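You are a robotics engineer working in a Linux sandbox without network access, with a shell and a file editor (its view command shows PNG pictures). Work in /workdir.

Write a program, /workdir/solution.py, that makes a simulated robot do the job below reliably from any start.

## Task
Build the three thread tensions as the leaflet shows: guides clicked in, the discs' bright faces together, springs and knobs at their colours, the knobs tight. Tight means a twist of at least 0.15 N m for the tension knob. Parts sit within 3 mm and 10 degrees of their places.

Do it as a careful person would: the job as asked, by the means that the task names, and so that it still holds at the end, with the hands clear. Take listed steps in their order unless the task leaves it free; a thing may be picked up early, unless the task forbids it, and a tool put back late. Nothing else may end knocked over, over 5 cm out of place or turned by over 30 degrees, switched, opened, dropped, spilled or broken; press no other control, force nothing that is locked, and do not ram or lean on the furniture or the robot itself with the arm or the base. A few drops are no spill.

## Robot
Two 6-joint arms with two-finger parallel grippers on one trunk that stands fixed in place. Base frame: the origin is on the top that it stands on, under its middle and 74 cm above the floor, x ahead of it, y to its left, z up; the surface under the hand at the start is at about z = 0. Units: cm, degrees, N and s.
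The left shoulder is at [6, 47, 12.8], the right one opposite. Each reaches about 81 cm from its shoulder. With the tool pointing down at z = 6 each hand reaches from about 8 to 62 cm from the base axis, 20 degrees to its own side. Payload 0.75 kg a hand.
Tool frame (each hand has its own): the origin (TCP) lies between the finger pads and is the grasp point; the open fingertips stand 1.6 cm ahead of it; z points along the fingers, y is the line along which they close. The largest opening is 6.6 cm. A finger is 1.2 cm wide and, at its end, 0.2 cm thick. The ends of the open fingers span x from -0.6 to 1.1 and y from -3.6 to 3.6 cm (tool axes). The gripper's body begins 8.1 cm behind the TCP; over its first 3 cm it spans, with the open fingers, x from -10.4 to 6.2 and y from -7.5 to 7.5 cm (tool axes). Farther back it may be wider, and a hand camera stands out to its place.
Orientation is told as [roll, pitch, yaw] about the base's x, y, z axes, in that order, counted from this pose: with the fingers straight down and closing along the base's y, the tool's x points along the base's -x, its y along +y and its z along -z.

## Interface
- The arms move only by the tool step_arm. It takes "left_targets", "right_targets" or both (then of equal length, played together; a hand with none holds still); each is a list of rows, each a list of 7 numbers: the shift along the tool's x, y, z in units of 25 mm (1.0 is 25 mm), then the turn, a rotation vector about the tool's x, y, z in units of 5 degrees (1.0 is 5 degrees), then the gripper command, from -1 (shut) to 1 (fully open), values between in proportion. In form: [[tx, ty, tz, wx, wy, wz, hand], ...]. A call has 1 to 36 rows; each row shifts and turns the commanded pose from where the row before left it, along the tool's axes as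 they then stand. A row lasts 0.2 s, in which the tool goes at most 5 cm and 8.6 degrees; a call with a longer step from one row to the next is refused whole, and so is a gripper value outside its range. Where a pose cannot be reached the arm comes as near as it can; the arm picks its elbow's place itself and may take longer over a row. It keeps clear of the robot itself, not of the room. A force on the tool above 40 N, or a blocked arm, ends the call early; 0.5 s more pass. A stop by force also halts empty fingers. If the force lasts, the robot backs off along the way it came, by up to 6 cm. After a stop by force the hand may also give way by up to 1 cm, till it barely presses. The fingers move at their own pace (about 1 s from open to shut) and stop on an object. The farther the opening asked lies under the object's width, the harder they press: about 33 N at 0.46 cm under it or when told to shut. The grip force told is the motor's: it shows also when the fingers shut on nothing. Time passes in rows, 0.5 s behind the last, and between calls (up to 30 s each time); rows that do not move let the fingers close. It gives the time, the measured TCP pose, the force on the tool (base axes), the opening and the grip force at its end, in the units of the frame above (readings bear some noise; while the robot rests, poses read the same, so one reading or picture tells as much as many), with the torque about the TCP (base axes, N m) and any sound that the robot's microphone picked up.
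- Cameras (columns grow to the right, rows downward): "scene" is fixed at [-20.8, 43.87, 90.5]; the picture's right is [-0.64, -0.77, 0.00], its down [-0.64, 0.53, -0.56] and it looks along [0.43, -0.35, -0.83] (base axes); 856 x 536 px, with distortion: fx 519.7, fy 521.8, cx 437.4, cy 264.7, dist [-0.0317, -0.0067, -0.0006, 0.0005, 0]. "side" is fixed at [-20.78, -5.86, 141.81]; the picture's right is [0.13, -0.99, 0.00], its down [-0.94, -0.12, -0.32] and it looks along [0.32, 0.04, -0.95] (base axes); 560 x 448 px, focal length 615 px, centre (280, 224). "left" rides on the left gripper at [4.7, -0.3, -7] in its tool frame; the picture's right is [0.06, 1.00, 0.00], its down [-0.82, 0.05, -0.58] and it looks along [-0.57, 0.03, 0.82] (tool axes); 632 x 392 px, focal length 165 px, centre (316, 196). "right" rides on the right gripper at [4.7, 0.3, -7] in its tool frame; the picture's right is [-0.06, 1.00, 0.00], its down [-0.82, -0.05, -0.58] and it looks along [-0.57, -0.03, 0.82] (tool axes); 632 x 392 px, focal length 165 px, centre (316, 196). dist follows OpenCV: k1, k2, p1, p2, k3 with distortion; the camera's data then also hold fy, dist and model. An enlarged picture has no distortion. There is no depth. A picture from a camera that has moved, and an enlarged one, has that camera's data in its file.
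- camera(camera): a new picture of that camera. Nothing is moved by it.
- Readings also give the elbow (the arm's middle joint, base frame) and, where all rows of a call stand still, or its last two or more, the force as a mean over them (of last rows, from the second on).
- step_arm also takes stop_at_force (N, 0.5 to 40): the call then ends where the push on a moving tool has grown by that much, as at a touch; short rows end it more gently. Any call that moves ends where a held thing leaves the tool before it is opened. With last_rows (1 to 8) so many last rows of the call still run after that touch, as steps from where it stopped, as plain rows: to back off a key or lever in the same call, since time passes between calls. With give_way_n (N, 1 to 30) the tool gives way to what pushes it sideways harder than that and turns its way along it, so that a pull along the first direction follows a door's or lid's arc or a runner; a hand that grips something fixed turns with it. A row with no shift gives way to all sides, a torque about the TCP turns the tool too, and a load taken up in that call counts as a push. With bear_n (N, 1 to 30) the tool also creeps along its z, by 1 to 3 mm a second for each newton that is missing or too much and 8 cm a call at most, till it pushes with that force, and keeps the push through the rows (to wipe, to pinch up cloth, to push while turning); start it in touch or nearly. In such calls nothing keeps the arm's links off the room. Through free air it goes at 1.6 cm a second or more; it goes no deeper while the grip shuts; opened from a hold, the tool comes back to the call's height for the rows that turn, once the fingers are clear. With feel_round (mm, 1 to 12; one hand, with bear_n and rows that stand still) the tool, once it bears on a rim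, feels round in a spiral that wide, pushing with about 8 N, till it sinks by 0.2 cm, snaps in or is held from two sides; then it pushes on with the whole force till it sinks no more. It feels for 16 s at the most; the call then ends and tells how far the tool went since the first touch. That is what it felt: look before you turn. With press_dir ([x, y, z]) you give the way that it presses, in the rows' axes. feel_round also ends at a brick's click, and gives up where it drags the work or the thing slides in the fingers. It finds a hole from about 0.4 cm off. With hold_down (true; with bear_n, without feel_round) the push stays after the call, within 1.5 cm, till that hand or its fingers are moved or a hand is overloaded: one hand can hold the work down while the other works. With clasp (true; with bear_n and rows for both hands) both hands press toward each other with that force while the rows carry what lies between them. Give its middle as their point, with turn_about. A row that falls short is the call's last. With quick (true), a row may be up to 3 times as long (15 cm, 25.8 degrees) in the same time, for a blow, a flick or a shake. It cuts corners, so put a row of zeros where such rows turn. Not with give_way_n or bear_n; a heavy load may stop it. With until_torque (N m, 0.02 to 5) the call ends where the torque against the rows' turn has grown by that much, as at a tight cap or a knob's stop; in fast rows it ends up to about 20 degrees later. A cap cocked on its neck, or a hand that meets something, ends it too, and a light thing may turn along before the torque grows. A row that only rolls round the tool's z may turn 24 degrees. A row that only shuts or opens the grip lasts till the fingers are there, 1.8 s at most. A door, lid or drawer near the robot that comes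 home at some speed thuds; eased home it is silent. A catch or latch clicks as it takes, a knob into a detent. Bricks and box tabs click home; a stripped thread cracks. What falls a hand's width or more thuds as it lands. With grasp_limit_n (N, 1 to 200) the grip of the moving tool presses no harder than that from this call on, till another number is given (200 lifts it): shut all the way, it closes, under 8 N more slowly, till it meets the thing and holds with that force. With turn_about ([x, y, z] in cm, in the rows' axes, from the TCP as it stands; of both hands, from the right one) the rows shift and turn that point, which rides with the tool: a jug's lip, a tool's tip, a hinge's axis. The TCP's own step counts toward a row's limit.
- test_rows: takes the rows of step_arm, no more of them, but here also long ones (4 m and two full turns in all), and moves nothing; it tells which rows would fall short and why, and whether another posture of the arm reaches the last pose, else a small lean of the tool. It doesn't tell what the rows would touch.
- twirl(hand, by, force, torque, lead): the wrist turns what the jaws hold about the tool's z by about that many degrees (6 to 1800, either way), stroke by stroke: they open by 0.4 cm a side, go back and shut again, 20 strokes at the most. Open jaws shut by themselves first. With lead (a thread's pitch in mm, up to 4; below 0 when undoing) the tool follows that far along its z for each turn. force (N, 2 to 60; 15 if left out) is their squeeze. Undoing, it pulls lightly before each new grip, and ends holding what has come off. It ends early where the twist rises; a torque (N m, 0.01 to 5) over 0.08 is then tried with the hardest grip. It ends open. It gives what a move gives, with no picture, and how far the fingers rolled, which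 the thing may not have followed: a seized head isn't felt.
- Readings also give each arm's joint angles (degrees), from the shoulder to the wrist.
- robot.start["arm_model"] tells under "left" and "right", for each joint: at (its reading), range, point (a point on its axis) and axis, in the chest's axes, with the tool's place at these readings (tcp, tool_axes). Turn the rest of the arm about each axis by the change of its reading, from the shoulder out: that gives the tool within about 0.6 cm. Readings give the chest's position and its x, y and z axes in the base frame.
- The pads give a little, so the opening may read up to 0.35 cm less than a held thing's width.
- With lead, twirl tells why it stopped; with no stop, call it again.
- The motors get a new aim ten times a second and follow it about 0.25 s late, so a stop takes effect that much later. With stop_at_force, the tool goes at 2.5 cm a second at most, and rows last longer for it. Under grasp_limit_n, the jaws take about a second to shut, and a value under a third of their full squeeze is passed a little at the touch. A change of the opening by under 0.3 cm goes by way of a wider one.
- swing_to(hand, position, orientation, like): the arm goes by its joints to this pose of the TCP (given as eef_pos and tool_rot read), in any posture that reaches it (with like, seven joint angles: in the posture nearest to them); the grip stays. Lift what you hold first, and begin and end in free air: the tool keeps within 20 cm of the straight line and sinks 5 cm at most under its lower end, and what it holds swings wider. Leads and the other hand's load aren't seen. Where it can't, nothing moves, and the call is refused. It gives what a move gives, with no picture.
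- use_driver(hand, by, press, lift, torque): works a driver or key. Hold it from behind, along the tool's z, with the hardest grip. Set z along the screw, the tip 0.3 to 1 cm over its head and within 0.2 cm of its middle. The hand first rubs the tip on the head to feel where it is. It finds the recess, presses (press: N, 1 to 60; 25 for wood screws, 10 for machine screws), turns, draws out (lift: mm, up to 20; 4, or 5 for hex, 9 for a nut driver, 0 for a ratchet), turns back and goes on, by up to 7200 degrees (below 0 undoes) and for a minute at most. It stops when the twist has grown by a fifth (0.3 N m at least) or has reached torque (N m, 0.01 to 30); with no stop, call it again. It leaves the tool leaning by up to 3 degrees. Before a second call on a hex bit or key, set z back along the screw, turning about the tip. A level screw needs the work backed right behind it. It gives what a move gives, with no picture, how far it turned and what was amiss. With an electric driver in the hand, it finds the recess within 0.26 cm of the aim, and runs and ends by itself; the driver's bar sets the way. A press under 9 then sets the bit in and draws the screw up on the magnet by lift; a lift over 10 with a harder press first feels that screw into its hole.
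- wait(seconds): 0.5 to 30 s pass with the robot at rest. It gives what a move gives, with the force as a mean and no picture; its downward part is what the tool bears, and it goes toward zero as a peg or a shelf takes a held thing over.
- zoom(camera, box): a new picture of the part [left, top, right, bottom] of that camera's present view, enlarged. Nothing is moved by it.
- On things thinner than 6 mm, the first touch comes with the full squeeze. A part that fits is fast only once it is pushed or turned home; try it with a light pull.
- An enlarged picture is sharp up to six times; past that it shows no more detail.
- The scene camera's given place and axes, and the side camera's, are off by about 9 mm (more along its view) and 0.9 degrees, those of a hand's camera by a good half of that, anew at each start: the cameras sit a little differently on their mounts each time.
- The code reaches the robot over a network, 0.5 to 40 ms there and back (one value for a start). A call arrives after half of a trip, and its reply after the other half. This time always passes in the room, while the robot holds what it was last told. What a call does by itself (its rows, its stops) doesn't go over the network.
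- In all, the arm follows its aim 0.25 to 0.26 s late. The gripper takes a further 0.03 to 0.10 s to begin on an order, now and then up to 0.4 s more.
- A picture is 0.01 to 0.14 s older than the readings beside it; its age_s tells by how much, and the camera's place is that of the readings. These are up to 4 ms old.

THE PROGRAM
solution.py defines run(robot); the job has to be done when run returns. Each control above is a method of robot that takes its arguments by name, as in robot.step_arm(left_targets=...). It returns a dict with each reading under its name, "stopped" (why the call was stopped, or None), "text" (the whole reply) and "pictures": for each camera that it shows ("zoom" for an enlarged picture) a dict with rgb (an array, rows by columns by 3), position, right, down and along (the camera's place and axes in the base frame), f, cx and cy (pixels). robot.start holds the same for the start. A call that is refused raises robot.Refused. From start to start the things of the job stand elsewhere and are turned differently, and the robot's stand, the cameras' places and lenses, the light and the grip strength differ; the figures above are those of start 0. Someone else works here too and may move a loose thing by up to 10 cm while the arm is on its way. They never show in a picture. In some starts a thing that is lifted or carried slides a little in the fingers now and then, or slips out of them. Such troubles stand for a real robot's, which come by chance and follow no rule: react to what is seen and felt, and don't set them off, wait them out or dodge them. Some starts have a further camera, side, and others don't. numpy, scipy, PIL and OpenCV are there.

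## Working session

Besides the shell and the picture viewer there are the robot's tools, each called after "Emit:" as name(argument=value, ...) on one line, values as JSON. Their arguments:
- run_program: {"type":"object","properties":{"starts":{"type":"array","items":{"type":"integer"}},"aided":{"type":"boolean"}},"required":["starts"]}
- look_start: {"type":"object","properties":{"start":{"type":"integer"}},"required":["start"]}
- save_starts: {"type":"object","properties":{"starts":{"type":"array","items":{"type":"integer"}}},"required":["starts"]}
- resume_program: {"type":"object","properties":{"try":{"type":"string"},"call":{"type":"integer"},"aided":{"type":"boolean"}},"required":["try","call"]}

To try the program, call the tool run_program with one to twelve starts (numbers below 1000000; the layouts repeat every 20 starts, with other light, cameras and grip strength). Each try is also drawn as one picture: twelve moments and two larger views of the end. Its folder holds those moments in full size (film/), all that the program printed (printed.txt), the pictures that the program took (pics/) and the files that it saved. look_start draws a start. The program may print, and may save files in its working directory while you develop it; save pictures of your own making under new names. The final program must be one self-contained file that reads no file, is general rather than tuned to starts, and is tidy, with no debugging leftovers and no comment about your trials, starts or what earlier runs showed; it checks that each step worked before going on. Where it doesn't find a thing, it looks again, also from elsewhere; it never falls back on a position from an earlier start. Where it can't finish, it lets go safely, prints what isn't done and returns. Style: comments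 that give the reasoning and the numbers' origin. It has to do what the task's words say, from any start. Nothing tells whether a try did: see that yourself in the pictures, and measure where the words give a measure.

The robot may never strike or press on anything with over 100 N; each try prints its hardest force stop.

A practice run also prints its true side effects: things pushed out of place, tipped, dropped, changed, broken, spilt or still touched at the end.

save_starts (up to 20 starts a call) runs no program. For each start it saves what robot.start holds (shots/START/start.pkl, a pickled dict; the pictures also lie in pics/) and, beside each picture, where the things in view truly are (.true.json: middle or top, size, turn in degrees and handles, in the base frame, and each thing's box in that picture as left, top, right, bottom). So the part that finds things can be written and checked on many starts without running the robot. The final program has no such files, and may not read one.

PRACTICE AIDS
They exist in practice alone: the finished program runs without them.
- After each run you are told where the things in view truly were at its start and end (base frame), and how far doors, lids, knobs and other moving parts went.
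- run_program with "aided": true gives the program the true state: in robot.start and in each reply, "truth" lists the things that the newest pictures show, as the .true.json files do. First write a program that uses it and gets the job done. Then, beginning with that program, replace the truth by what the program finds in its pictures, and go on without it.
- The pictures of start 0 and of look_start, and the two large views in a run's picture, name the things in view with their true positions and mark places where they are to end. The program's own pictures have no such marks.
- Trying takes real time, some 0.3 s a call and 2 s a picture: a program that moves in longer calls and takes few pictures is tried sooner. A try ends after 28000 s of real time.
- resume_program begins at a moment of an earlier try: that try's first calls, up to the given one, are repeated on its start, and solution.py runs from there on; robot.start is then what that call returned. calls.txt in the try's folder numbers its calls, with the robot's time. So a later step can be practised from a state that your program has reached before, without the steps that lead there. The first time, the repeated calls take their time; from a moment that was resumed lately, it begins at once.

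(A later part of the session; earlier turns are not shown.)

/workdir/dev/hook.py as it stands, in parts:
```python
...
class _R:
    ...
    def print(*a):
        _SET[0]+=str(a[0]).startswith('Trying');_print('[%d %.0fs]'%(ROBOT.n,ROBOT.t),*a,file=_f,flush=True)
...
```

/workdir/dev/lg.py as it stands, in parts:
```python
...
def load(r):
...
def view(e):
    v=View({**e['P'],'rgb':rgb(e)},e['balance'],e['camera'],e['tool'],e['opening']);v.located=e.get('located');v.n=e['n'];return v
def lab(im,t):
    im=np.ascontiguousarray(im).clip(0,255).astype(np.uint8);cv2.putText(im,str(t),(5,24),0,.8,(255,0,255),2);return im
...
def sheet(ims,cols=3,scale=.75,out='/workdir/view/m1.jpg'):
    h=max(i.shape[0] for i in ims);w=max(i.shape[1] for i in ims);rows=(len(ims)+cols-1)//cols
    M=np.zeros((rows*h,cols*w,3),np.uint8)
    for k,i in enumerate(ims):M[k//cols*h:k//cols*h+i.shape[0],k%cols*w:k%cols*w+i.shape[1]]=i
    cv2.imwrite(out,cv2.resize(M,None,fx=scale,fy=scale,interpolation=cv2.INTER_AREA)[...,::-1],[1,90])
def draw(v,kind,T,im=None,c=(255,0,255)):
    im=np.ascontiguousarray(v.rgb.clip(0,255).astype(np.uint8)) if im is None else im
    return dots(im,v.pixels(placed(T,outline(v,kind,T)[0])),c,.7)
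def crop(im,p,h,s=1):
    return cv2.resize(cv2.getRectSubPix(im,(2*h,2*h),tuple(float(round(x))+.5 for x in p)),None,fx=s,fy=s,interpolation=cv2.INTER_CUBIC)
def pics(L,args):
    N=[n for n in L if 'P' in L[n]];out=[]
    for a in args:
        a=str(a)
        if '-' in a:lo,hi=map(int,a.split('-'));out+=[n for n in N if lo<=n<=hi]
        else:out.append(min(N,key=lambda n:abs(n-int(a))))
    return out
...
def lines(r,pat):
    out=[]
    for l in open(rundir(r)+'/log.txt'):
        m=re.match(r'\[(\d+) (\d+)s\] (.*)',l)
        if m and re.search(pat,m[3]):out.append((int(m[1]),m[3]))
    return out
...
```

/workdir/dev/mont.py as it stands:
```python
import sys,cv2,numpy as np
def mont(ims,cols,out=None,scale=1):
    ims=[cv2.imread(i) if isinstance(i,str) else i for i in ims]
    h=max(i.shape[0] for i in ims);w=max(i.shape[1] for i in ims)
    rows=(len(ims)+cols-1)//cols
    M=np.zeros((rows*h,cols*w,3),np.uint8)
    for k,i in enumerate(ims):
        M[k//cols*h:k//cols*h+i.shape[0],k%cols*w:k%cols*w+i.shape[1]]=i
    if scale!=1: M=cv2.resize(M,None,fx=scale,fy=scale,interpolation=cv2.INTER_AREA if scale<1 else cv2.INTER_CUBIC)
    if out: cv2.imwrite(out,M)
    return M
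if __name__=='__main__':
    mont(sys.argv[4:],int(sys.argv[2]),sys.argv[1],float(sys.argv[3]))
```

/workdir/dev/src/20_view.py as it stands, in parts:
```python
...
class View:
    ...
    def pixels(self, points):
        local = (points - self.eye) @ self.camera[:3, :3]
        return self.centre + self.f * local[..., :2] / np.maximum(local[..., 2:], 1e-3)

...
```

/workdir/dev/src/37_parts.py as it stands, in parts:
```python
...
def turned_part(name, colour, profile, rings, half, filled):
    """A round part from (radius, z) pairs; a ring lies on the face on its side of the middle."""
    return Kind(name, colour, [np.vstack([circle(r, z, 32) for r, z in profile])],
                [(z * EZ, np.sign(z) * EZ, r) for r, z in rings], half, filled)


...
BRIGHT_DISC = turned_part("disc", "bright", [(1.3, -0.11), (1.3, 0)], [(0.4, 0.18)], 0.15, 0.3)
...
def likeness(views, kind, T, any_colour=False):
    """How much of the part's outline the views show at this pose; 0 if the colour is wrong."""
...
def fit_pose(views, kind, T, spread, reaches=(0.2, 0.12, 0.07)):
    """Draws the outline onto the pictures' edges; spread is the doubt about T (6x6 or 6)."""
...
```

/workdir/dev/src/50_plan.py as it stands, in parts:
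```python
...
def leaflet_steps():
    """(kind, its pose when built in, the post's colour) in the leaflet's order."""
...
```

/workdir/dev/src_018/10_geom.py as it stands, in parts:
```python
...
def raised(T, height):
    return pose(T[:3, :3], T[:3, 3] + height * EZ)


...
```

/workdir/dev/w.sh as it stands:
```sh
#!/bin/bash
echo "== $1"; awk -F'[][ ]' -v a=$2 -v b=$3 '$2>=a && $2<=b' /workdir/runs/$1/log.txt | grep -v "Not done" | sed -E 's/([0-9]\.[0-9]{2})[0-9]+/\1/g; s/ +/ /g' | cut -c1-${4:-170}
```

```bash
cd /workdir; cat > dev/v.sh <<'EOF'
#!/bin/bash
bash /workdir/dev/w.sh $1 ${2:-0} ${3:-9999} 135 | grep -v "at grip\|hold \[\|slid \[\|lowered\|stroke\|tighten\|\[('" 
EOF
for s in 7 14; do bash dev/v.sh 020_start$s 90; done
```

```text
== 020_start7
[91 203s] hover bright guide [-0.03 0.03 -0. 0.18 0.18 -1.45] 0.63
[94 207s] gripped 0.5 0.5 [ 0.05 0.1 0.1 0.27 0.09 -0.02]
[101 219s] enter -0.32 [ 0.06 0.1 -0.33 0.24 -0.02 0.13]
[102 223s] pressed -0.31 True
[108 229s] built? bright guide [0.34 0.39 0.48 0.63 0.63]
[108 229s] plan bright disc [-3.65 15.99 2.25] [-0. 0. 1.] 0.86 left [ 0. -0. -1.] None
[112 244s] hover bright disc [-0.04 0.03 0.01 -0.11 -0.03 0.02] 0.96
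[117 251s] gripped 2.48 2.6 [ 0.02 0.1 -0.08 0.28 -0.06 -0.28]
[119 257s] DROP bright disc [-0.8 2.59 14.25]
[121 259s] Trying again: the bright disc slipped out of the fingers.
[126 264s] built? bright disc [-0.04 -0.12 -0.14 -0.1 0.03 0.07 -0.07 -0.12 -0. 0.09 0.13 0.05 -0.03 0. 0.32 0.41 0.43 0.42 0.29]
[129 269s] built? bright disc [ 0.14 0.11 0.02 0.09 -0.08 -0.05 -0.14 -0.18 -0.03 -0.05 -0.08 -0.06 -0.11 -0.1 0.07 0.4 0.42 0.42 0.41]
[138 309s] inspected bright disc [-1.94 2.45 4.12] 0.74 [-1.93 2.47 4.1 ] 0.85
[138 309s] plan bright disc [-1.93 2.47 4.1 ] [0.01 0.01 1. ] 0.85 left [-0.01 -0.01 -1. ] None
[141 316s] hover bright disc [ 0. 0.01 -0. 0.11 0.06 1.75] 0.79
[148 325s] gripped 2.49 2.6 [ 0.02 0.04 0.04 -0.33 -0.13 -0.15]
[156 339s] enter -0.52 [-0.05 0.06 -0.52 -0.13 0.05 0.06]
[162 348s] built? bright disc [-0.07 -0.02 0.04 0.01 0.05 0.07 0.05 -0. 0.02 0.05 0.14 0.2 0.15 0.11 0.42 0.56 0.65 0.65 0.39]
[165 352s] hover bright disc [ 0.05 0.01 0. -0.03 -0.08 4.4 ] 0.58
[168 356s] gripped 2.41 2.6 [-0.05 0.03 -0.04 -0.23 0.07 0.03]
[174 364s] built? bright disc [-0.13 -0.12 -0.17 -0.08 -0.03 0.06 0.07 0. 0. -0.03 0.05 0.16 0.21 0.18 0.37 0.5 0.67 0.65 0.44]
[180 384s] hover bright disc [ 0.05 -0.01 0. 0.02 -0.22 2.31] 0.54
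[184 389s] gripped 2.45 2.6 [ 0. 0.03 -0.01 -0.06 0.06 -0.05]
[190 397s] built? bright disc [-0.12 -0.14 -0.15 -0.16 -0.16 -0.08 -0.03 -0.09 -0.02 -0.01 -0.01 0.03 0.07 0.07 0.27 0.59 0.7 0.68 0.49
[193 402s] hover bright disc [ 0.02 0.01 0.01 0.04 -0.13 7.33] 0.57
[197 407s] gripped 2.48 2.6 [ 0.04 0.06 0.02 -0.02 -0.09 -0.05]
[200 411s] Trying again: the bright disc does not go all the way in.
[205 416s] built? bright disc [-0.1 -0.09 -0.12 -0.09 -0.12 -0.06 0.01 -0.04 -0.04 -0.06 -0.03 -0.05 0.04 -0.01 0.29 0.39 0.7 0.72 0.71
[205 416s] plan dark disc [ 2.88 16. 2.25] [0. 0. 1.] 0.84 left [-0. -0. -1.] None
[209 432s] hover dark disc [-0.03 -0.04 0. 0.03 0.1 -0.49] 0.88
[213 437s] gripped 2.49 2.6 [-0.02 0.06 0. 0.05 0.29 -0.24]
[215 444s] DROP dark disc [ 0.39 -5.83 11.38]
[217 447s] Trying again: the dark disc slipped out of the fingers.
[222 452s] built? dark disc [0. 0. 0. 0. 0. 0. 0. 0. 0. 0. 0. 0. 0. 0. 0. 0. 0. 0.]
[225 458s] built? dark disc [0. 0. 0. 0. 0. 0. 0. 0. 0. 0. 0. 0. 0. 0. 0. 0. 0. 0.]
[233 497s] inspected bright disc [ 1.01 -3.52 4.12] 0.87 [ 1.04 -3.51 4.1 ] 0.93
[233 497s] plan bright disc [ 1.04 -3.51 4.1 ] [ 0. -0. 1.] 0.93 left [-0.78 -0.37 -0.5 ] 105
[236 504s] hover bright disc [-0.03 0.04 -0.01 -0.05 0.17 -0.07] 0.94
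[251 523s] gripped 0.37 2.6 [ 0.58 0.31 0.47 -0.76 0.38 0.16]
[252 524s] Trying again: the fingers missed the bright disc.
[259 540s] plate moved [ 2.64 -2.85 0. -0. 0. 4.8 ]
[260 540s] built? dark disc [0. 0. 0. 0. 0. 0. 0. 0. 0. 0. 0. 0. 0. 0. 0. 0. 0. 0.]
[263 546s] built? dark disc [0. 0. 0. 0. 0. 0. 0. 0. 0. 0. 0. 0. 0. 0. 0. 0. 0. 0.]
[269 555s] inspected bright disc [ 1.04 -3.51 4.1 ] 0 [ 0.56 -4.79 4.12] 0.20
[277 595s] inspected bright disc [ 3.76 -6.14 4.12] 0.87 [ 3.79 -6.13 4.09] 0.91
[277 595s] Trying again: no hand can get at the bright disc.
[282 601s] built? dark disc [0. 0. 0. 0. 0. 0. 0. 0. 0. 0. 0. 0. 0. 0. 0. 0. 0. 0.]
[285 607s] built? dark disc [0. 0. 0. 0. 0. 0. 0. 0. 0. 0. 0. 0. 0. 0. 0. 0. 0. 0.]
[291 615s] inspected bright disc [ 3.79 -6.13 4.09] 0 [ 3.8 -6.12 4.1 ] 0.93
[291 615s] Trying again: no hand can get at the bright disc.
[296 621s] built? dark disc [0. 0. 0. 0. 0. 0. 0. 0. 0. 0. 0. 0. 0. 0. 0. 0. 0. 0.]
[299 627s] built? dark disc [0. 0. 0. 0. 0. 0. 0. 0. 0. 0. 0. 0. 0. 0. 0. 0. 0. 0.]
[305 635s] inspected bright disc [ 3.8 -6.12 4.1 ] 0 [ 3.8 -6.12 4.1 ] 0.93
[305 635s] Trying again: no hand can get at the bright disc.
[310 642s] built? dark disc [0. 0. 0. 0. 0. 0. 0. 0. 0. 0. 0. 0. 0. 0. 0. 0. 0. 0.]
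[313 647s] built? dark disc [0. 0. 0. 0. 0. 0. 0. 0. 0. 0. 0. 0. 0. 0. 0. 0. 0. 0.]
[319 655s] inspected bright disc [ 3.8 -6.12 4.1 ] 0 [ 3.8 -6.12 4.1 ] 0.94
[319 655s] Trying again: no hand can get at the bright disc.
[324 662s] built? dark disc [0. 0. 0. 0. 0. 0. 0. 0. 0. 0. 0. 0. 0. 0. 0. 0. 0. 0.]
[327 667s] built? dark disc [0. 0. 0. 0. 0. 0. 0. 0. 0. 0. 0. 0. 0. 0. 0. 0. 0. 0.]
[333 676s] inspected bright disc [ 3.8 -6.12 4.1 ] 0 [ 3.8 -6.12 4.1 ] 0.93
[333 676s] Trying again: no hand can get at the bright disc.
[338 682s] built? dark disc [0. 0. 0. 0. 0. 0. 0. 0. 0. 0. 0. 0. 0. 0. 0. 0. 0. 0.]
[341 688s] built? dark disc [0. 0. 0. 0. 0. 0. 0. 0. 0. 0. 0. 0. 0. 0. 0. 0. 0. 0.]
[347 696s] inspected bright disc [ 3.8 -6.12 4.1 ] 0 [ 3.8 -6.12 4.1 ] 0.93
[347 696s] Trying again: no hand can get at the bright disc.
[351 709s] real time 954 cpu 144
== 020_start14
[100 216s] enter -0.27 [ 0.01 0.06 -0.28 0.33 -0.21 -0.16]
[101 218s] pressed -0.01 True
[107 224s] built? bright guide [0.36 0.45 0.51 0.67 0.68]
[107 224s] plan bright disc [-3.64 15.98 2.25] [ 0. -0. 1.] 0.85 left [ 0.08 -0.15 -0.98] None
[111 240s] hover bright disc [-0.04 0. 0. 0.1 0.12 0.52] 0.96
[117 248s] gripped 2.48 2.6 [ 0.08 -0.03 -0.03 -0.21 -0.16 -0.23]
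[119 252s] DROP bright disc [-3.14 14.06 7.71]
[121 254s] Trying again: the bright disc slipped out of the fingers.
[126 262s] built? bright disc [ 0.02 -0.03 -0.05 -0.09 -0.02 -0.03 -0.09 -0.16 -0.19 -0.06 -0.05 -0.05 -0.01 0.08 0.37 0.53 0.54 0.54 0
[126 262s] plan dark disc [ 2.92 15.98 2.25] [0. 0. 1.] 0.86 left [ 0.11 -0.14 -0.98] None
[129 269s] hover dark disc [-0.08 0. 0. -0.04 0.17 -2.25] 0.91
[133 274s] gripped 2.45 2.6 [ 0. 0.01 0.02 -0.22 -0.05 -0.09]
[135 278s] DROP dark disc [ 3.38 12.63 7.98]
[137 280s] Trying again: the dark disc slipped out of the fingers.
[142 288s] built? dark disc [0. 0. 0. 0. 0. 0. 0. 0. 0. 0. 0. 0. 0. 0. 0. 0. 0. 0.]
[145 293s] built? dark disc [0. 0. 0. 0. 0. 0. 0. 0. 0. 0. 0. 0. 0. 0. 0. 0. 0. 0.]
[147 300s] plan dark disc [ 3.35 13.08 1.45] [0. 0. 1.] 0.76 left [-0. -0. -1.] None
[150 324s] hover dark disc [ 0.16 -0.13 0. 0. -0.01 -0.03] 0.15
[150 324s] Trying again: the dark disc does not lie as it did.
[155 330s] built? dark disc [0. 0. 0. 0. 0. 0. 0. 0. 0. 0. 0. 0. 0. 0. 0. 0. 0. 0.]
[158 336s] built? dark disc [0. 0. 0. 0. 0. 0. 0. 0. 0. 0. 0. 0. 0. 0. 0. 0. 0. 0.]
[164 347s] inspected dark disc [ 3.35 13.08 1.45] 0 [0. 0. 0.] 0
[164 347s] Trying again: no hand can get at the bright disc.
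[169 356s] built? dark disc [0. 0. 0. 0. 0. 0. 0. 0. 0. 0. 0. 0. 0. 0. 0. 0. 0. 0.]
[172 362s] built? dark disc [0. 0. 0. 0. 0. 0. 0. 0. 0. 0. 0. 0. 0. 0. 0. 0. 0. 0.]
[178 372s] inspected bright disc [-3.15 13.96 1.45] 0 [-3.16 13.96 1.46] 0.84
[178 372s] Trying again: no hand can get at the bright disc.
[183 382s] built? dark disc [0. 0. 0. 0. 0. 0. 0. 0. 0. 0. 0. 0. 0. 0. 0. 0. 0. 0.]
[186 387s] built? dark disc [0. 0. 0. 0. 0. 0. 0. 0. 0. 0. 0. 0. 0. 0. 0. 0. 0. 0.]
[192 398s] inspected bright disc [-3.16 13.96 1.46] 0 [-3.13 13.97 1.46] 0.84
[192 398s] Trying again: no hand can get at the bright disc.
[197 408s] built? dark disc [0. 0. 0. 0. 0. 0. 0. 0. 0. 0. 0. 0. 0. 0. 0. 0. 0. 0.]
[200 414s] built? dark disc [0. 0. 0. 0. 0. 0. 0. 0. 0. 0. 0. 0. 0. 0. 0. 0. 0. 0.]
[206 424s] inspected bright disc [-3.13 13.97 1.46] 0 [-3.17 13.96 1.45] 0.84
[206 424s] Trying again: no hand can get at the bright disc.
[211 434s] built? dark disc [0. 0. 0. 0. 0. 0. 0. 0. 0. 0. 0. 0. 0. 0. 0. 0. 0. 0.]
[214 440s] built? dark disc [0. 0. 0. 0. 0. 0. 0. 0. 0. 0. 0. 0. 0. 0. 0. 0. 0. 0.]
[220 451s] inspected bright disc [-3.17 13.96 1.45] 0 [-3.14 13.97 1.46] 0.85
[220 451s] Trying again: no hand can get at the bright disc.
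[225 460s] built? dark disc [0. 0. 0. 0. 0. 0. 0. 0. 0. 0. 0. 0. 0. 0. 0. 0. 0. 0.]
[228 466s] built? dark disc [0. 0. 0. 0. 0. 0. 0. 0. 0. 0. 0. 0. 0. 0. 0. 0. 0. 0.]
[234 477s] inspected bright disc [-3.14 13.97 1.46] 0 [-3.17 13.97 1.45] 0.85
[234 477s] Trying again: no hand can get at the bright disc.
[238 492s] real time 666 cpu 98
```

```bash
cd /workdir; cat > dev/v.sh <<'EOF'
#!/bin/bash
bash /workdir/dev/w.sh $1 ${2:-0} ${3:-9999} 300 | grep -v "at grip\|hold \[\|slid \[\|lowered\|stroke\|tighten\|\[('\|gripped\|hover\|enter" | sed -E 's/(built\? [a-z]+ [a-z]+) .* ([-0-9.]+ [-0-9.]+ [-0-9.]+) ?\]/\1 \2/' | cut -c1-120
EOF
for s in 6 13; do bash dev/v.sh 020_start$s 40; done
```

```text
== 020_start6
[47 129s] inspected bright guide [ -1.42 -17.79 2.75] 0.46 [ -1.4 -17.78 2.75] 0.53
[47 129s] plan bright guide [ -1.4 -17.78 2.75] [-0. -0. 1.] 0.53 right [-0.15 0.08 -0.98] None
[57 143s] DROP bright guide [ 1.04 -11.77 11.32]
[59 146s] Trying again: the bright guide slipped out of the fingers.
[64 152s] built? bright guide 0.01 0.08 0.07
[67 157s] built? bright guide 0.24 0.24 0.23
[75 188s] inspected bright guide [ -0.03 -30.08 2.75] 0.70 [ -0.08 -30.1 2.76] 0.54
[75 188s] plan bright guide [ -0.08 -30.1 2.76] [-0. -0. 1.] 0.54 right [ 0.17 0.02 -0.98] None
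[89 212s] pressed -0.10 True
[96 219s] built? bright guide 0.49 0.7 0.69
[96 219s] plan bright disc [-3.66 16.01 2.25] [-0. 0. 1.] 0.83 left [ 0. -0. -1.] None
[108 248s] DROP bright disc [-1.61 7.1 10.62]
[110 251s] Trying again: the bright disc slipped out of the fingers.
[115 255s] built? bright disc 0.53 0.53 0.54
[115 255s] plan dark disc [ 2.87 15.99 2.25] [-0. 0. 1.] 0.81 left [ 0. -0. -1.] None
[123 267s] DROP dark disc [ 2.87 15.78 5.67]
[125 269s] Trying again: the dark disc slipped out of the fingers.
[130 275s] built? dark disc 0. 0. 0.
[133 280s] built? dark disc 0. 0. 0.
[135 284s] plan dark disc [ 2.84 16. 2.25] [0. 0. 1.] 0.94 left [-0. -0. -1.] None
[156 330s] built? dark disc 0.53 0.77 0.8
[156 330s] plan dark seat [ 9.32 16. 2.5 ] [0. 0. 1.] 0.88 left [-0. -0. -1.] None
[164 345s] DROP dark seat [ 9.2 14.85 6.92]
[166 347s] Trying again: the dark seat slipped out of the fingers.
[171 354s] built? dark seat 0. 0.01 0.15
[174 359s] built? dark seat -0.12 -0.04 0.05
[184 403s] inspected dark seat [ 1.51 11.42 3.6 ] 0.61 [ 0.08 11.29 3.61] 0.20
[184 403s] plan dark seat [ 9.84 14.28 1.7 ] [0. 0. 1.] 0.85 left [-0. -0. -1.] None
[212 444s] built? dark seat 0.25 0.27 0.74
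[212 444s] plan green spring [ 9.29 -27.59 2.85] [-0. -0. 1.] 0.80 right [ 0. 0. -1.] None
[222 473s] DROP green spring [ 0.77 -0.71 11.64]
[224 476s] Trying again: the green spring slipped out of the fingers.
[229 481s] built? green spring 0. 0. 0.
[232 486s] built? green spring 0. 0. 0.
[319 1014s] Trying again: no green spring is to be seen on the table.
[326 1044s] built? green spring 0. 0. 0.
[329 1050s] built? green spring 0. 0. 0.
[419 1584s] Trying again: no green spring is to be seen on the table.
[426 1616s] built? green spring 0. 0. 0.
[429 1621s] built? green spring 0. 0. 0.
[523 2198s] Trying again: no green spring is to be seen on the table.
[530 2230s] built? green spring 0. 0. 0.
[533 2236s] built? green spring 0. 0. 0.
[541 2277s] inspected green spring [ 1.75 -1.46 4.65] 0.63 [ 1.78 -1.48 4.64] 0.68
[541 2277s] plan green spring [ 1.78 -1.48 4.64] [-0.8 0.6 -0. ] 0.68 left [ 0.4 -0.3 -0.86] 0
[544 2286s] Trying again: the green spring does not lie as it did.
[549 2294s] built? green spring 0. 0. 0.
[552 2300s] built? green spring 0. 0. 0.
[558 2309s] inspected green spring [ 1.78 -1.48 4.64] 0 [ 1.78 -1.5 4.64] 0.72
[558 2309s] plan green spring [ 1.78 -1.5 4.64] [-0.82 0.57 -0. ] 0.72 right [-0.14 0.39 -0.91] 15
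[564 2329s] Trying again: the green spring does not lie as it did.
[569 2335s] built? green spring 0. 0. 0.
[572 2340s] built? green spring 0. 0. 0.
[578 2348s] inspected green spring [ 1.78 -1.5 4.64] 0 [ 1.74 -1.47 4.66] 0.61
[578 2348s] plan green spring [ 1.74 -1.47 4.66] [ 0.81 -0.59 -0. ] 0.61 left [ 0.4 -0.29 -0.87] 0
[594 2389s] set down [ 0.03 -0.12 0.23 -0.3 -0.14 -0.09]
[598 2397s] plan green spring [ 9.05 -0.17 2.05] [-0. 0. 1.] 0.85 right [ 0. -0. -1.] None
[620 2465s] built? green spring 0.3 0.3 0.39
[623 2470s] built? green spring 0.34 0.33 0.51
[623 2470s] plan green knob [ 2.37 -16.28 2.4 ] [-0. -0. 1.] 0.90 right [ 0. 0. -1.] None
[631 2486s] DROP green knob [ 2.76 -12.54 10.5 ]
[633 2488s] Trying again: the green knob slipped out of the fingers.
[638 2494s] built? green knob 0. -0.09 -0.03
[641 2499s] built? green knob 0. 0. 0.
[653 2580s] inspected green knob [-0.42 -1.31 5.76] 0.63 [-0.76 -1.14 5.59] 0.18
[657 2611s] Traceback (most recent call last):
[657 2611s] real time 3163 cpu 880
== 020_start13
[45 119s] inspected bright guide [ -8.87 -19.55 1.45] 0.55 [ -8.82 -19.58 1.46] 0.49
[45 119s] plan bright guide [ -8.82 -19.58 1.46] [-0. -0. 1.] 0.49 right [ 0.07 0.16 -0.98] None
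[53 131s] DROP bright guide [ -8.71 -17.21 10.55]
[55 133s] Trying again: the bright guide slipped out of the fingers.
[60 141s] built? bright guide -0.03 0.06 0.06
[63 146s] built? bright guide 0.02 0.05 0.04
[72 175s] inspected bright guide [-10.95 -7.31 1.45] 0.34 [-11.86 -8.35 0.4 ] 0.19
[78 184s] inspected bright guide [-14.12 -15.64 1.45] 0.54 [-14.16 -15.73 1.49] 0.52
[78 184s] plan bright guide [-14.16 -15.73 1.49] [ 0. -0.01 1. ] 0.52 right [-0.14 0.11 -0.98] None
[95 220s] pressed -0.00 True
[101 230s] built? bright guide 0.21 0.53 0.53
[101 230s] plan bright disc [-3.65 16. 2.25] [ 0. -0. 1.] 0.83 left [-0. 0. -1.] None
[111 259s] DROP bright disc [-1.95 7.89 12.2 ]
[113 261s] Trying again: the bright disc slipped out of the fingers.
[118 266s] built? bright disc 0.54 0.54 0.56
[118 266s] plan dark disc [ 2.91 15.99 2.25] [0. 0. 1.] 0.81 left [-0. -0. -1.] None
[126 279s] DROP dark disc [ 3.18 13.62 8.46]
[128 281s] Trying again: the dark disc slipped out of the fingers.
[133 288s] built? dark disc 0. 0. 0.
[136 293s] built? dark disc 0. 0. 0.
[144 326s] inspected dark disc [ 2.99 13.78 2.06] 0.82 [ 3.16 13.62 1.48] 0.89
[144 326s] plan dark disc [ 3.16 13.62 1.48] [0.01 0. 1. ] 0.89 left [-0.01 -0. -1. ] None
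[164 357s] built? dark disc 0.57 0.77 0.81
[164 357s] plan dark seat [ 9.31 16. 2.5 ] [0. 0. 1.] 0.84 left [-0. -0. -1.] None
[173 373s] DROP dark seat [ 8.95 13.23 7.95]
[175 375s] Trying again: the dark seat slipped out of the fingers.
[180 382s] built? dark seat -0.02 0.02 0.09
[183 387s] built? dark seat 0. 0.09 0.15
[185 393s] plan dark seat [ 8.94 13.18 1.7 ] [-0. 0. 1.] 0.93 left [ 0. -0. -1.] None
[206 429s] built? dark seat 0.26 0.26 0.73
[214 450s] inspected green spring [ 9.31 -27.6 2.85] 0.72 [ 9.3 -27.58 2.84] 0.85
[214 450s] plan green spring [ 9.3 -27.58 2.84] [-0. -0. 1.] 0.85 right [ 0. 0. -1.] None
[224 468s] DROP green spring [ 9.29 -16.02 11.34]
[226 471s] Trying again: the green spring slipped out of the fingers.
[231 478s] built? green spring 0. 0. 0.
[234 485s] built? green spring 0. 0. 0.
[242 511s] inspected green spring [ 12.58 -14.83 1.98] 0.62 [ 12.58 -14.86 1.98] 0.59
[255 570s] inspected green spring [ 12.6 -14.86 1.98] 0.76 [ 12.62 -14.82 1.96] 0.71
[255 570s] plan green spring [ 12.62 -14.82 1.96] [-0.48 -0.87 0. ] 0.71 right [ 0.04 0.54 -0.84] 0
[258 578s] Trying again: the green spring does not lie as it did.
[264 590s] built? green spring 0. 0. 0.
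[267 596s] built? green spring 0. 0. 0.
[273 607s] inspected green spring [ 12.62 -14.82 1.96] 0 [ 12.58 -14.81 1.99] 0.69
[273 607s] plan green spring [ 12.58 -14.81 1.99] [-0.47 -0.88 -0. ] 0.69 right [ 0.04 0.55 -0.84] 0
[276 615s] Trying again: the green spring does not lie as it did.
[282 627s] built? green spring 0. 0. 0.
[285 633s] built? green spring 0. 0. 0.
[291 644s] inspected green spring [ 12.58 -14.81 1.99] 0 [ 12.57 -14.81 1.98] 0.70
[291 644s] plan green spring [ 12.57 -14.81 1.98] [-0.47 -0.88 0. ] 0.70 right [ 0.04 0.55 -0.84] 0
[301 662s] Trying again: there is no clear way for the hand.
[311 706s] set down [-0.1 0.05 0.19 -0.13 -0.04 0.01]
[323 744s] built? green spring 0. 0. 0.
[326 750s] built? green spring 0. 0. 0.
[326 750s] plan green spring [-24.07 3.01 0.75] [-0. -0. 1.] 0.86 left [ 0. 0. -1.] None
[351 821s] built? green spring 0.29 0.21 0.23
[354 826s] built? green spring 0.38 0.34 0.63
[354 826s] plan green knob [ 2.01 -15.21 2.4 ] [0. 0. 1.] 0.89 right [-0. -0. -1.] None
[366 861s] DROP green knob [ 2.09 -8.84 13.38]
[368 865s] Trying again: the green knob slipped out of the fingers.
[373 870s] built? green knob 0. 0. 0.
[376 877s] built? green knob 0. 0. 0.
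[386 931s] inspected green knob [ 2.36 -8.39 5.07] 0.76 [ 2.35 -8.37 5.03] 0.74
[386 931s] plan green knob [ 2.35 -8.37 5.03] [-0. -0. 1.] 0.74 left [ 0. 0. -1.] None
[479 1216s] built? green knob 0.26 0.26 0.47
[482 1222s] built? green knob 0.28 0.32 0.4
[482 1222s] Trying again: the green knob is not seen at its place.
[487 1226s] built? green knob 0.29 0.34 0.4
[490 1232s] built? green knob 0.28 0.28 0.54
[491 1240s] real time 1888 cpu 222
```

```bash
cd /workdir/dev; cat > /tmp/a.py <<'EOF'
import sys;sys.path.insert(0,'/workdir/dev')
from lg import *
ims=[]
L=load('020_start6')
for n in pics(L,['233-238',541,544,564,'642-647']):
    if L[n]['name']=='zoom':ims.append(lab(view(L[n]).rgb,n))
L=load('020_start13')
for n in pics(L,[258,276]):ims.append(lab(view(L[n]).rgb,n))
sheet(ims,3,.8)
EOF
python3 /tmp/a.py; grep -h "hover green spring" ../runs/020_start{6,13,8,5}/log.txt; bash v.sh 020_start5 40 | grep -v built; bash v.sh 020_start8 40 | grep -v built
```

```text
[217 461s] hover green spring [-0.02 -0.02  0.   -0.06 -0.18  0.69] 0.831190027620225
[544 2286s] hover green spring [-0.01  0.02  0.    0.01  0.03  1.15] 0.49936477559475034
[564 2329s] hover green spring [-0.02 -0.01  0.    0.04  0.06 -0.05] 0.4856678857296742
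[584 2371s] hover green spring [ 0.   -0.01  0.    0.03  0.02  1.66] 0.5223101909558051
[604 2440s] hover green spring [-0.01  0.03 -0.    0.03 -0.28 -2.21] 0.8701187959476316
[217 455s] hover green spring [-0.   -0.03 -0.   -0.05  0.21 -0.28] 0.8377571257918079
[258 578s] hover green spring [-0.05  0.04 -0.   -0.07  0.04  1.39] 0.5064721359840755
[276 615s] hover green spring [-0.01 -0.   -0.   -0.06  0.03  0.07] 0.5143811392678916
[294 652s] hover green spring [ 0.01 -0.   -0.   -0.04  0.02  1.19] 0.6607689934128562
[333 786s] hover green spring [-0.16  0.05 -0.    0.11  0.21 -0.04] 0.8870306079839383
[248 555s] hover green spring [ 0.02 -0.02 -0.   -0.03 -0.15 -0.28] 0.8457621102667285
[275 601s] hover green spring [ 0.06 -0.   -0.    0.13  0.12  1.45] 0.821888329427326
[226 478s] hover green spring [-0.04 -0.04  0.   -0.04 -0.08 -0.33] 0.8576503002228429
[246 519s] hover green spring [ 0.02  0.05  0.   -0.09 -0.   -1.53] 0.8653200304746338
== 020_start5
[46 123s] inspected bright guide [-15.68 9.75 1.45] 0.40 [0. 0. 0.] 0
[52 139s] inspected bright guide [-12.78 -16.55 1.45] 0.59 [-12.91 -16.59 1.46] 0.60
[52 139s] plan bright guide [-12.91 -16.59 1.46] [0.01 0. 1. ] 0.60 right [-0.06 -0.17 -0.98] None
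[63 156s] DROP bright guide [-12.18 -14.44 7.38]
[65 157s] Trying again: the bright guide slipped out of the fingers.
[79 180s] inspected bright guide [ -7.93 -20.6 2.75] 0.55 [ -7.99 -20.6 2.77] 0.62
[79 180s] plan bright guide [ -7.99 -20.6 2.77] [0. 0.01 1. ] 0.62 right [-0.17 -0.05 -0.98] None
[92 206s] pressed -0.01 True
[98 214s] plan bright disc [-3.65 16. 2.25] [ 0. -0. 1.] 0.82 right [-0. 0. -1.] None
[107 231s] DROP bright disc [-3.23 15.59 6.22]
[109 233s] Trying again: the bright disc slipped out of the fingers.
[114 242s] plan dark disc [ 2.91 15.99 2.25] [0. 0. 1.] 0.85 right [ 0.03 0.17 -0.98] None
[127 265s] DROP dark disc [ 1.07 5.18 11.62]
[129 268s] Trying again: the dark disc slipped out of the fingers.
[145 319s] inspected dark disc [1.08 5.13 4.12] 0.93 [1.06 5.07 4.3 ] 0.88
[145 319s] plan dark disc [1.06 5.07 4.3 ] [ 0.13 -0.1 0.99] 0.88 right [-0.02 -0.03 -1. ] None
[166 357s] plan dark seat [ 9.47 15.95 2.5 ] [ 0. -0. 1.] 0.81 right [-0.04 0.17 -0.98] None
[178 378s] DROP dark seat [ 7.58 12.93 9.66]
[180 381s] Trying again: the dark seat slipped out of the fingers.
[190 401s] plan dark seat [ 7.67 13.15 1.7 ] [-0. 0. 1.] 0.93 right [ 0.15 0.09 -0.98] None
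[223 473s] inspected green spring [ 9.31 -27.6 2.85] 0.73 [ 9.32 -27.56 2.85] 0.84
[223 473s] plan green spring [ 9.32 -27.56 2.85] [-0. -0. 1.] 0.84 right [ 0. 0. -1.] None
[231 486s] DROP green spring [ 9.69 -27.25 6.73]
[233 488s] Trying again: the green spring slipped out of the fingers.
[243 510s] plan green spring [ 11.83 -25.17 2.05] [ 0. -0. 1.] 0.84 right [-0. 0. -1.] None
[264 548s] Trying again: the green spring is not seen at its place.
[272 558s] plan green knob [ 2.31 -16. 2.4 ] [ 0. -0. 1.] 0.91 right [-0. 0. -1.] None
[280 572s] DROP green knob [ 2.39 -15.8 5.84]
[282 575s] Trying again: the green knob slipped out of the fingers.
[298 609s] inspected green knob [ 2.41 -15.98 2.79] 0.88 [ 2.4 -15.77 2.39] 0.85
[298 609s] plan green knob [ 2.4 -15.77 2.39] [-0. 0. 1.] 0.85 right [ 0. -0. -1.] None
[390 889s] real time 1392 cpu 124
== 020_start8
[45 112s] inspected bright guide [ -9.47 -17.1 1.45] 0.50 [ -9.46 -17.1 1.49] 0.50
[45 112s] plan bright guide [ -9.46 -17.1 1.49] [0. 0.01 1. ] 0.50 right [-0.13 0.11 -0.99] None
[54 128s] DROP bright guide [-4.46 -9.96 11.06]
[56 130s] Trying again: the bright guide slipped out of the fingers.
[72 176s] inspected bright guide [1.42 1.45 5.42] 0.54 [0.62 0.14 4.37] 0.19
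[78 188s] inspected bright guide [ -9.46 -22.09 1.45] 0.68 [ -9.59 -22.11 1.45] 0.59
[78 188s] plan bright guide [ -9.59 -22.11 1.45] [ 0.01 -0.01 1. ] 0.59 right [ 0.1 0.13 -0.99] None
[97 221s] pressed 0.11 True
[109 236s] inspected bright disc [ 7.63 -0.05 2.12] 0.84 [0. 0. 0.] 0
[115 245s] inspected bright disc [7.64 5.3 2.12] 0.84 [0. 0. 0.] 0
[115 245s] plan bright disc [-3.65 15.99 2.25] [-0. 0. 1.] 0.84 left [ 0. -0. -1.] None
[126 273s] DROP bright disc [-2.59 12.36 8.69]
[128 275s] Trying again: the bright disc slipped out of the fingers.
[133 280s] plan dark disc [ 2.91 15.99 2.25] [0. 0. 1.] 0.84 left [-0. -0. -1.] None
[143 297s] DROP dark disc [ 1.2 3.56 11.57]
[145 300s] Trying again: the dark disc slipped out of the fingers.
[161 354s] inspected dark disc [1.17 3.54 4.12] 0.96 [0. 0. 0.] 0
[170 401s] inspected dark disc [1.17 3.56 4.12] 0.97 [1.17 3.55 4.12] 0.95
[170 401s] plan dark disc [1.17 3.55 4.12] [0.01 0. 1. ] 0.95 left [-0.01 -0. -1. ] None
[194 438s] plan dark seat [ 9.3 16.03 2.5 ] [0. 0. 1.] 0.82 left [-0. -0. -1.] None
[203 451s] DROP dark seat [ 9.23 15.75 6.12]
[205 453s] Trying again: the dark seat slipped out of the fingers.
[217 486s] plan dark seat [ 9.28 12.55 1.7 ] [-0. 0. 1.] 0.90 left [ 0. -0. -1.] None
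[245 550s] inspected green spring [ 9.33 -27.61 2.85] 0.74 [ 9.29 -27.61 2.86] 0.82
[245 550s] plan green spring [ 9.29 -27.61 2.86] [-0. 0. 1.] 0.82 right [ 0. -0. -1.] None
[254 564s] DROP green spring [ 9.31 -27.58 6.01]
[256 566s] Trying again: the green spring slipped out of the fingers.
[272 596s] inspected green spring [ 9.27 -27.65 2.85] 0.73 [ 9.27 -27.59 2.85] 0.85
[272 596s] plan green spring [ 9.27 -27.59 2.85] [-0. -0.01 1. ] 0.85 right [ 0. 0.01 -1. ] None
[299 640s] inspected green knob [ 2.31 -16.09 2.4 ] 0.78 [ 2.3 -16.01 2.41] 0.89
[299 640s] plan green knob [ 2.3 -16.01 2.41] [-0. -0.01 1. ] 0.89 right [ 0. 0.01 -1. ] None
[307 654s] DROP green knob [ 2.49 -15.8 5.78]
[309 656s] Trying again: the green knob slipped out of the fingers.
[325 691s] inspected green knob [ 2.71 -16.09 2.72] 0.87 [ 2.63 -15.89 2.38] 0.88
[325 691s] plan green knob [ 2.63 -15.89 2.38] [-0.01 0. 1. ] 0.88 right [ 0.01 -0. -1. ] None
[443 974s] real time 1502 cpu 176
```

View /workdir/view/m1.jpg

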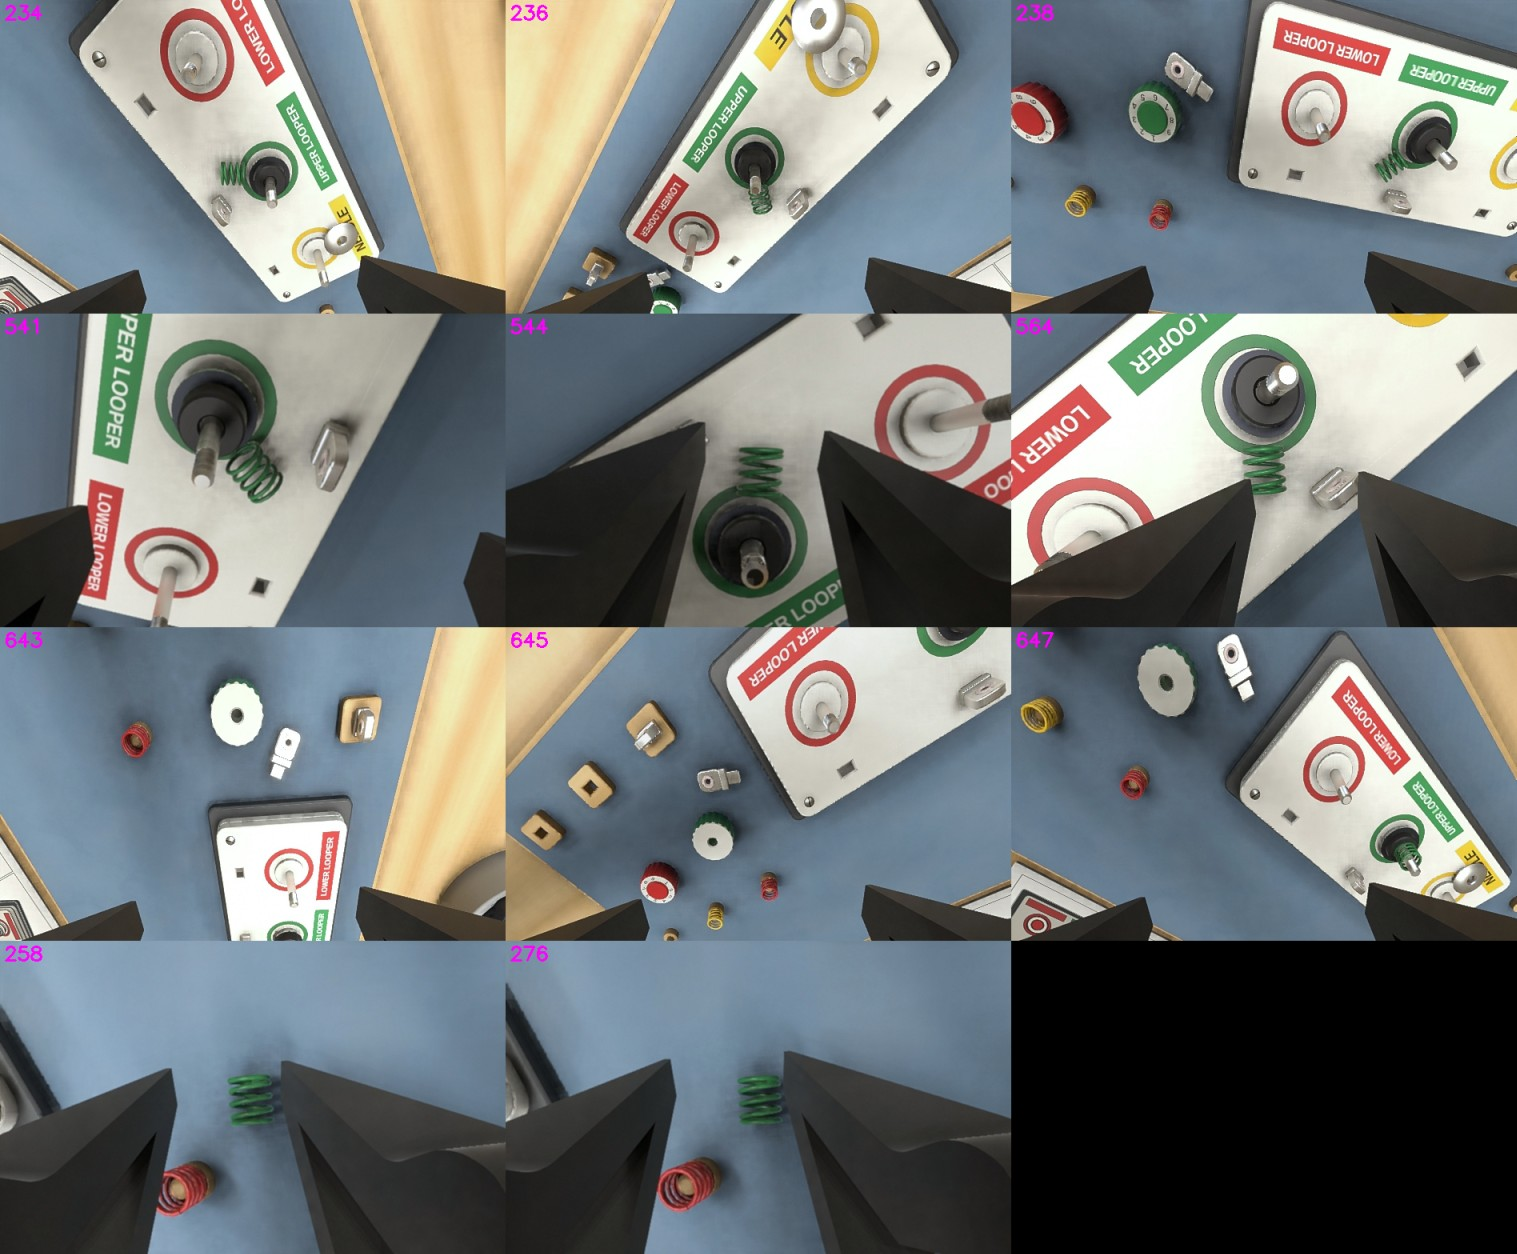

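```bash
cd /workdir/dev; cat > t_boss.py <<'EOF'
from lg import *
ims=[]
BOSS=turned_part("boss","bright",[(1.1,-0.16),(1.1,0.16)],[],0.165,0)
for r in sorted(sum([glob.glob('/workdir/runs/%s*'%a) for a in sys.argv[1:]],[])):
    r=r.split('/')[-1];L=load(r);row=[]
    for k,(n,l) in enumerate(lines(r,r'^built\? bright disc')):
        v=view(L[n]);target=min([s[1] for s in leaflet_steps()[3:6]],key=lambda T:np.linalg.norm(v.pixels(T[:3,3])-v.size/2))
        sp=(0.04,0.04,0.08,0.01,0.01,0.02)
        P=[fit_pose([v],BRIGHT_DISC,raised(target,h),sp,(.12,.07)) for h in np.arange(0,.82,.2)];m=[likeness([v],BRIGHT_DISC,T) for T in P]
        A=P[np.argmax(m)]
        B=fit_pose([v],BOSS,raised(target,-.315),(.04,.04,.01,.01,.01,.01),(.07,))
        row.append('%.2f(%.2f) z%.2f b%.2f |'%(max(m),m[0],A[2,3]-target[2,3],likeness([v],BOSS,B,True)))
        if r[:3]=='020' or k==0:ims.append(lab(crop(draw(v,BRIGHT_DISC,A),v.pixels(target[:3,3]),85,1.5),'%s %d'%(r[-2:],n)))
    print(r,*row)
sheet(ims,6,1)
EOF
python3 t_boss.py 013 020
```

```text
013_start11 0.76(0.76) z0.03 b0.39 | 0.76(0.76) z0.01 b0.33 | 0.68(0.68) z0.01 b0.28 |
013_start33 0.78(0.78) z0.03 b0.32 | 0.76(0.76) z0.02 b0.28 | 0.69(0.69) z0.02 b0.30 |
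013_start40 0.75(0.75) z0.02 b0.31 | 0.75(0.75) z0.02 b0.28 | 0.73(0.73) z-0.01 b0.54 |
013_start42 0.73(0.73) z0.12 b0.28 | 0.76(0.76) z0.04 b0.35 | 0.75(0.75) z-0.01 b0.38 |
013_start44 0.73(0.73) z0.02 b0.28 | 0.72(0.72) z0.02 b0.33 | 0.67(0.67) z0.01 b0.30 |
013_start45
013_start46 0.78(0.78) z0.03 b0.33 | 0.73(0.73) z0.02 b0.23 | 0.75(0.75) z0.01 b0.26 |
013_start49 0.76(0.76) z0.03 b0.32 | 0.76(0.76) z0.01 b0.29 | 0.73(0.73) z-0.00 b0.28 |
013_start56 0.74(0.74) z0.04 b0.30 | 0.76(0.76) z0.03 b0.27 | 0.76(0.76) z0.02 b0.24 |
013_start58 0.72(0.72) z0.04 b0.29 | 0.77(0.77) z0.03 b0.34 | 0.76(0.76) z0.03 b0.36 |
013_start59 0.76(0.76) z0.06 b0.27 | 0.76(0.76) z0.04 b0.28 | 0.73(0.73) z0.02 b0.25 |
013_start63 0.72(0.72) z0.02 b0.30 | 0.70(0.70) z0.00 b0.21 | 0.76(0.76) z0.03 b0.29 |
020_start13 0.57(0.57) z-0.01 b0.55 |
020_start14 0.58(0.58) z-0.01 b0.58 |
020_start5 0.60(0.60) z-0.01 b0.59 |
020_start6 0.54(0.54) z-0.00 b0.48 |
020_start7 0.43(0.29) z0.39 b0.51 | 0.42(0.41) z0.29 b0.21 | 0.65(0.39) z0.37 b0.42 | 0.67(0.44) z0.37 b0.36 | 0.70(0.50) z0.36 b0.37 | 0.72(0.71) z0.23 b0.47 |
020_start8 0.54(0.54) z-0.00 b0.56 |
```

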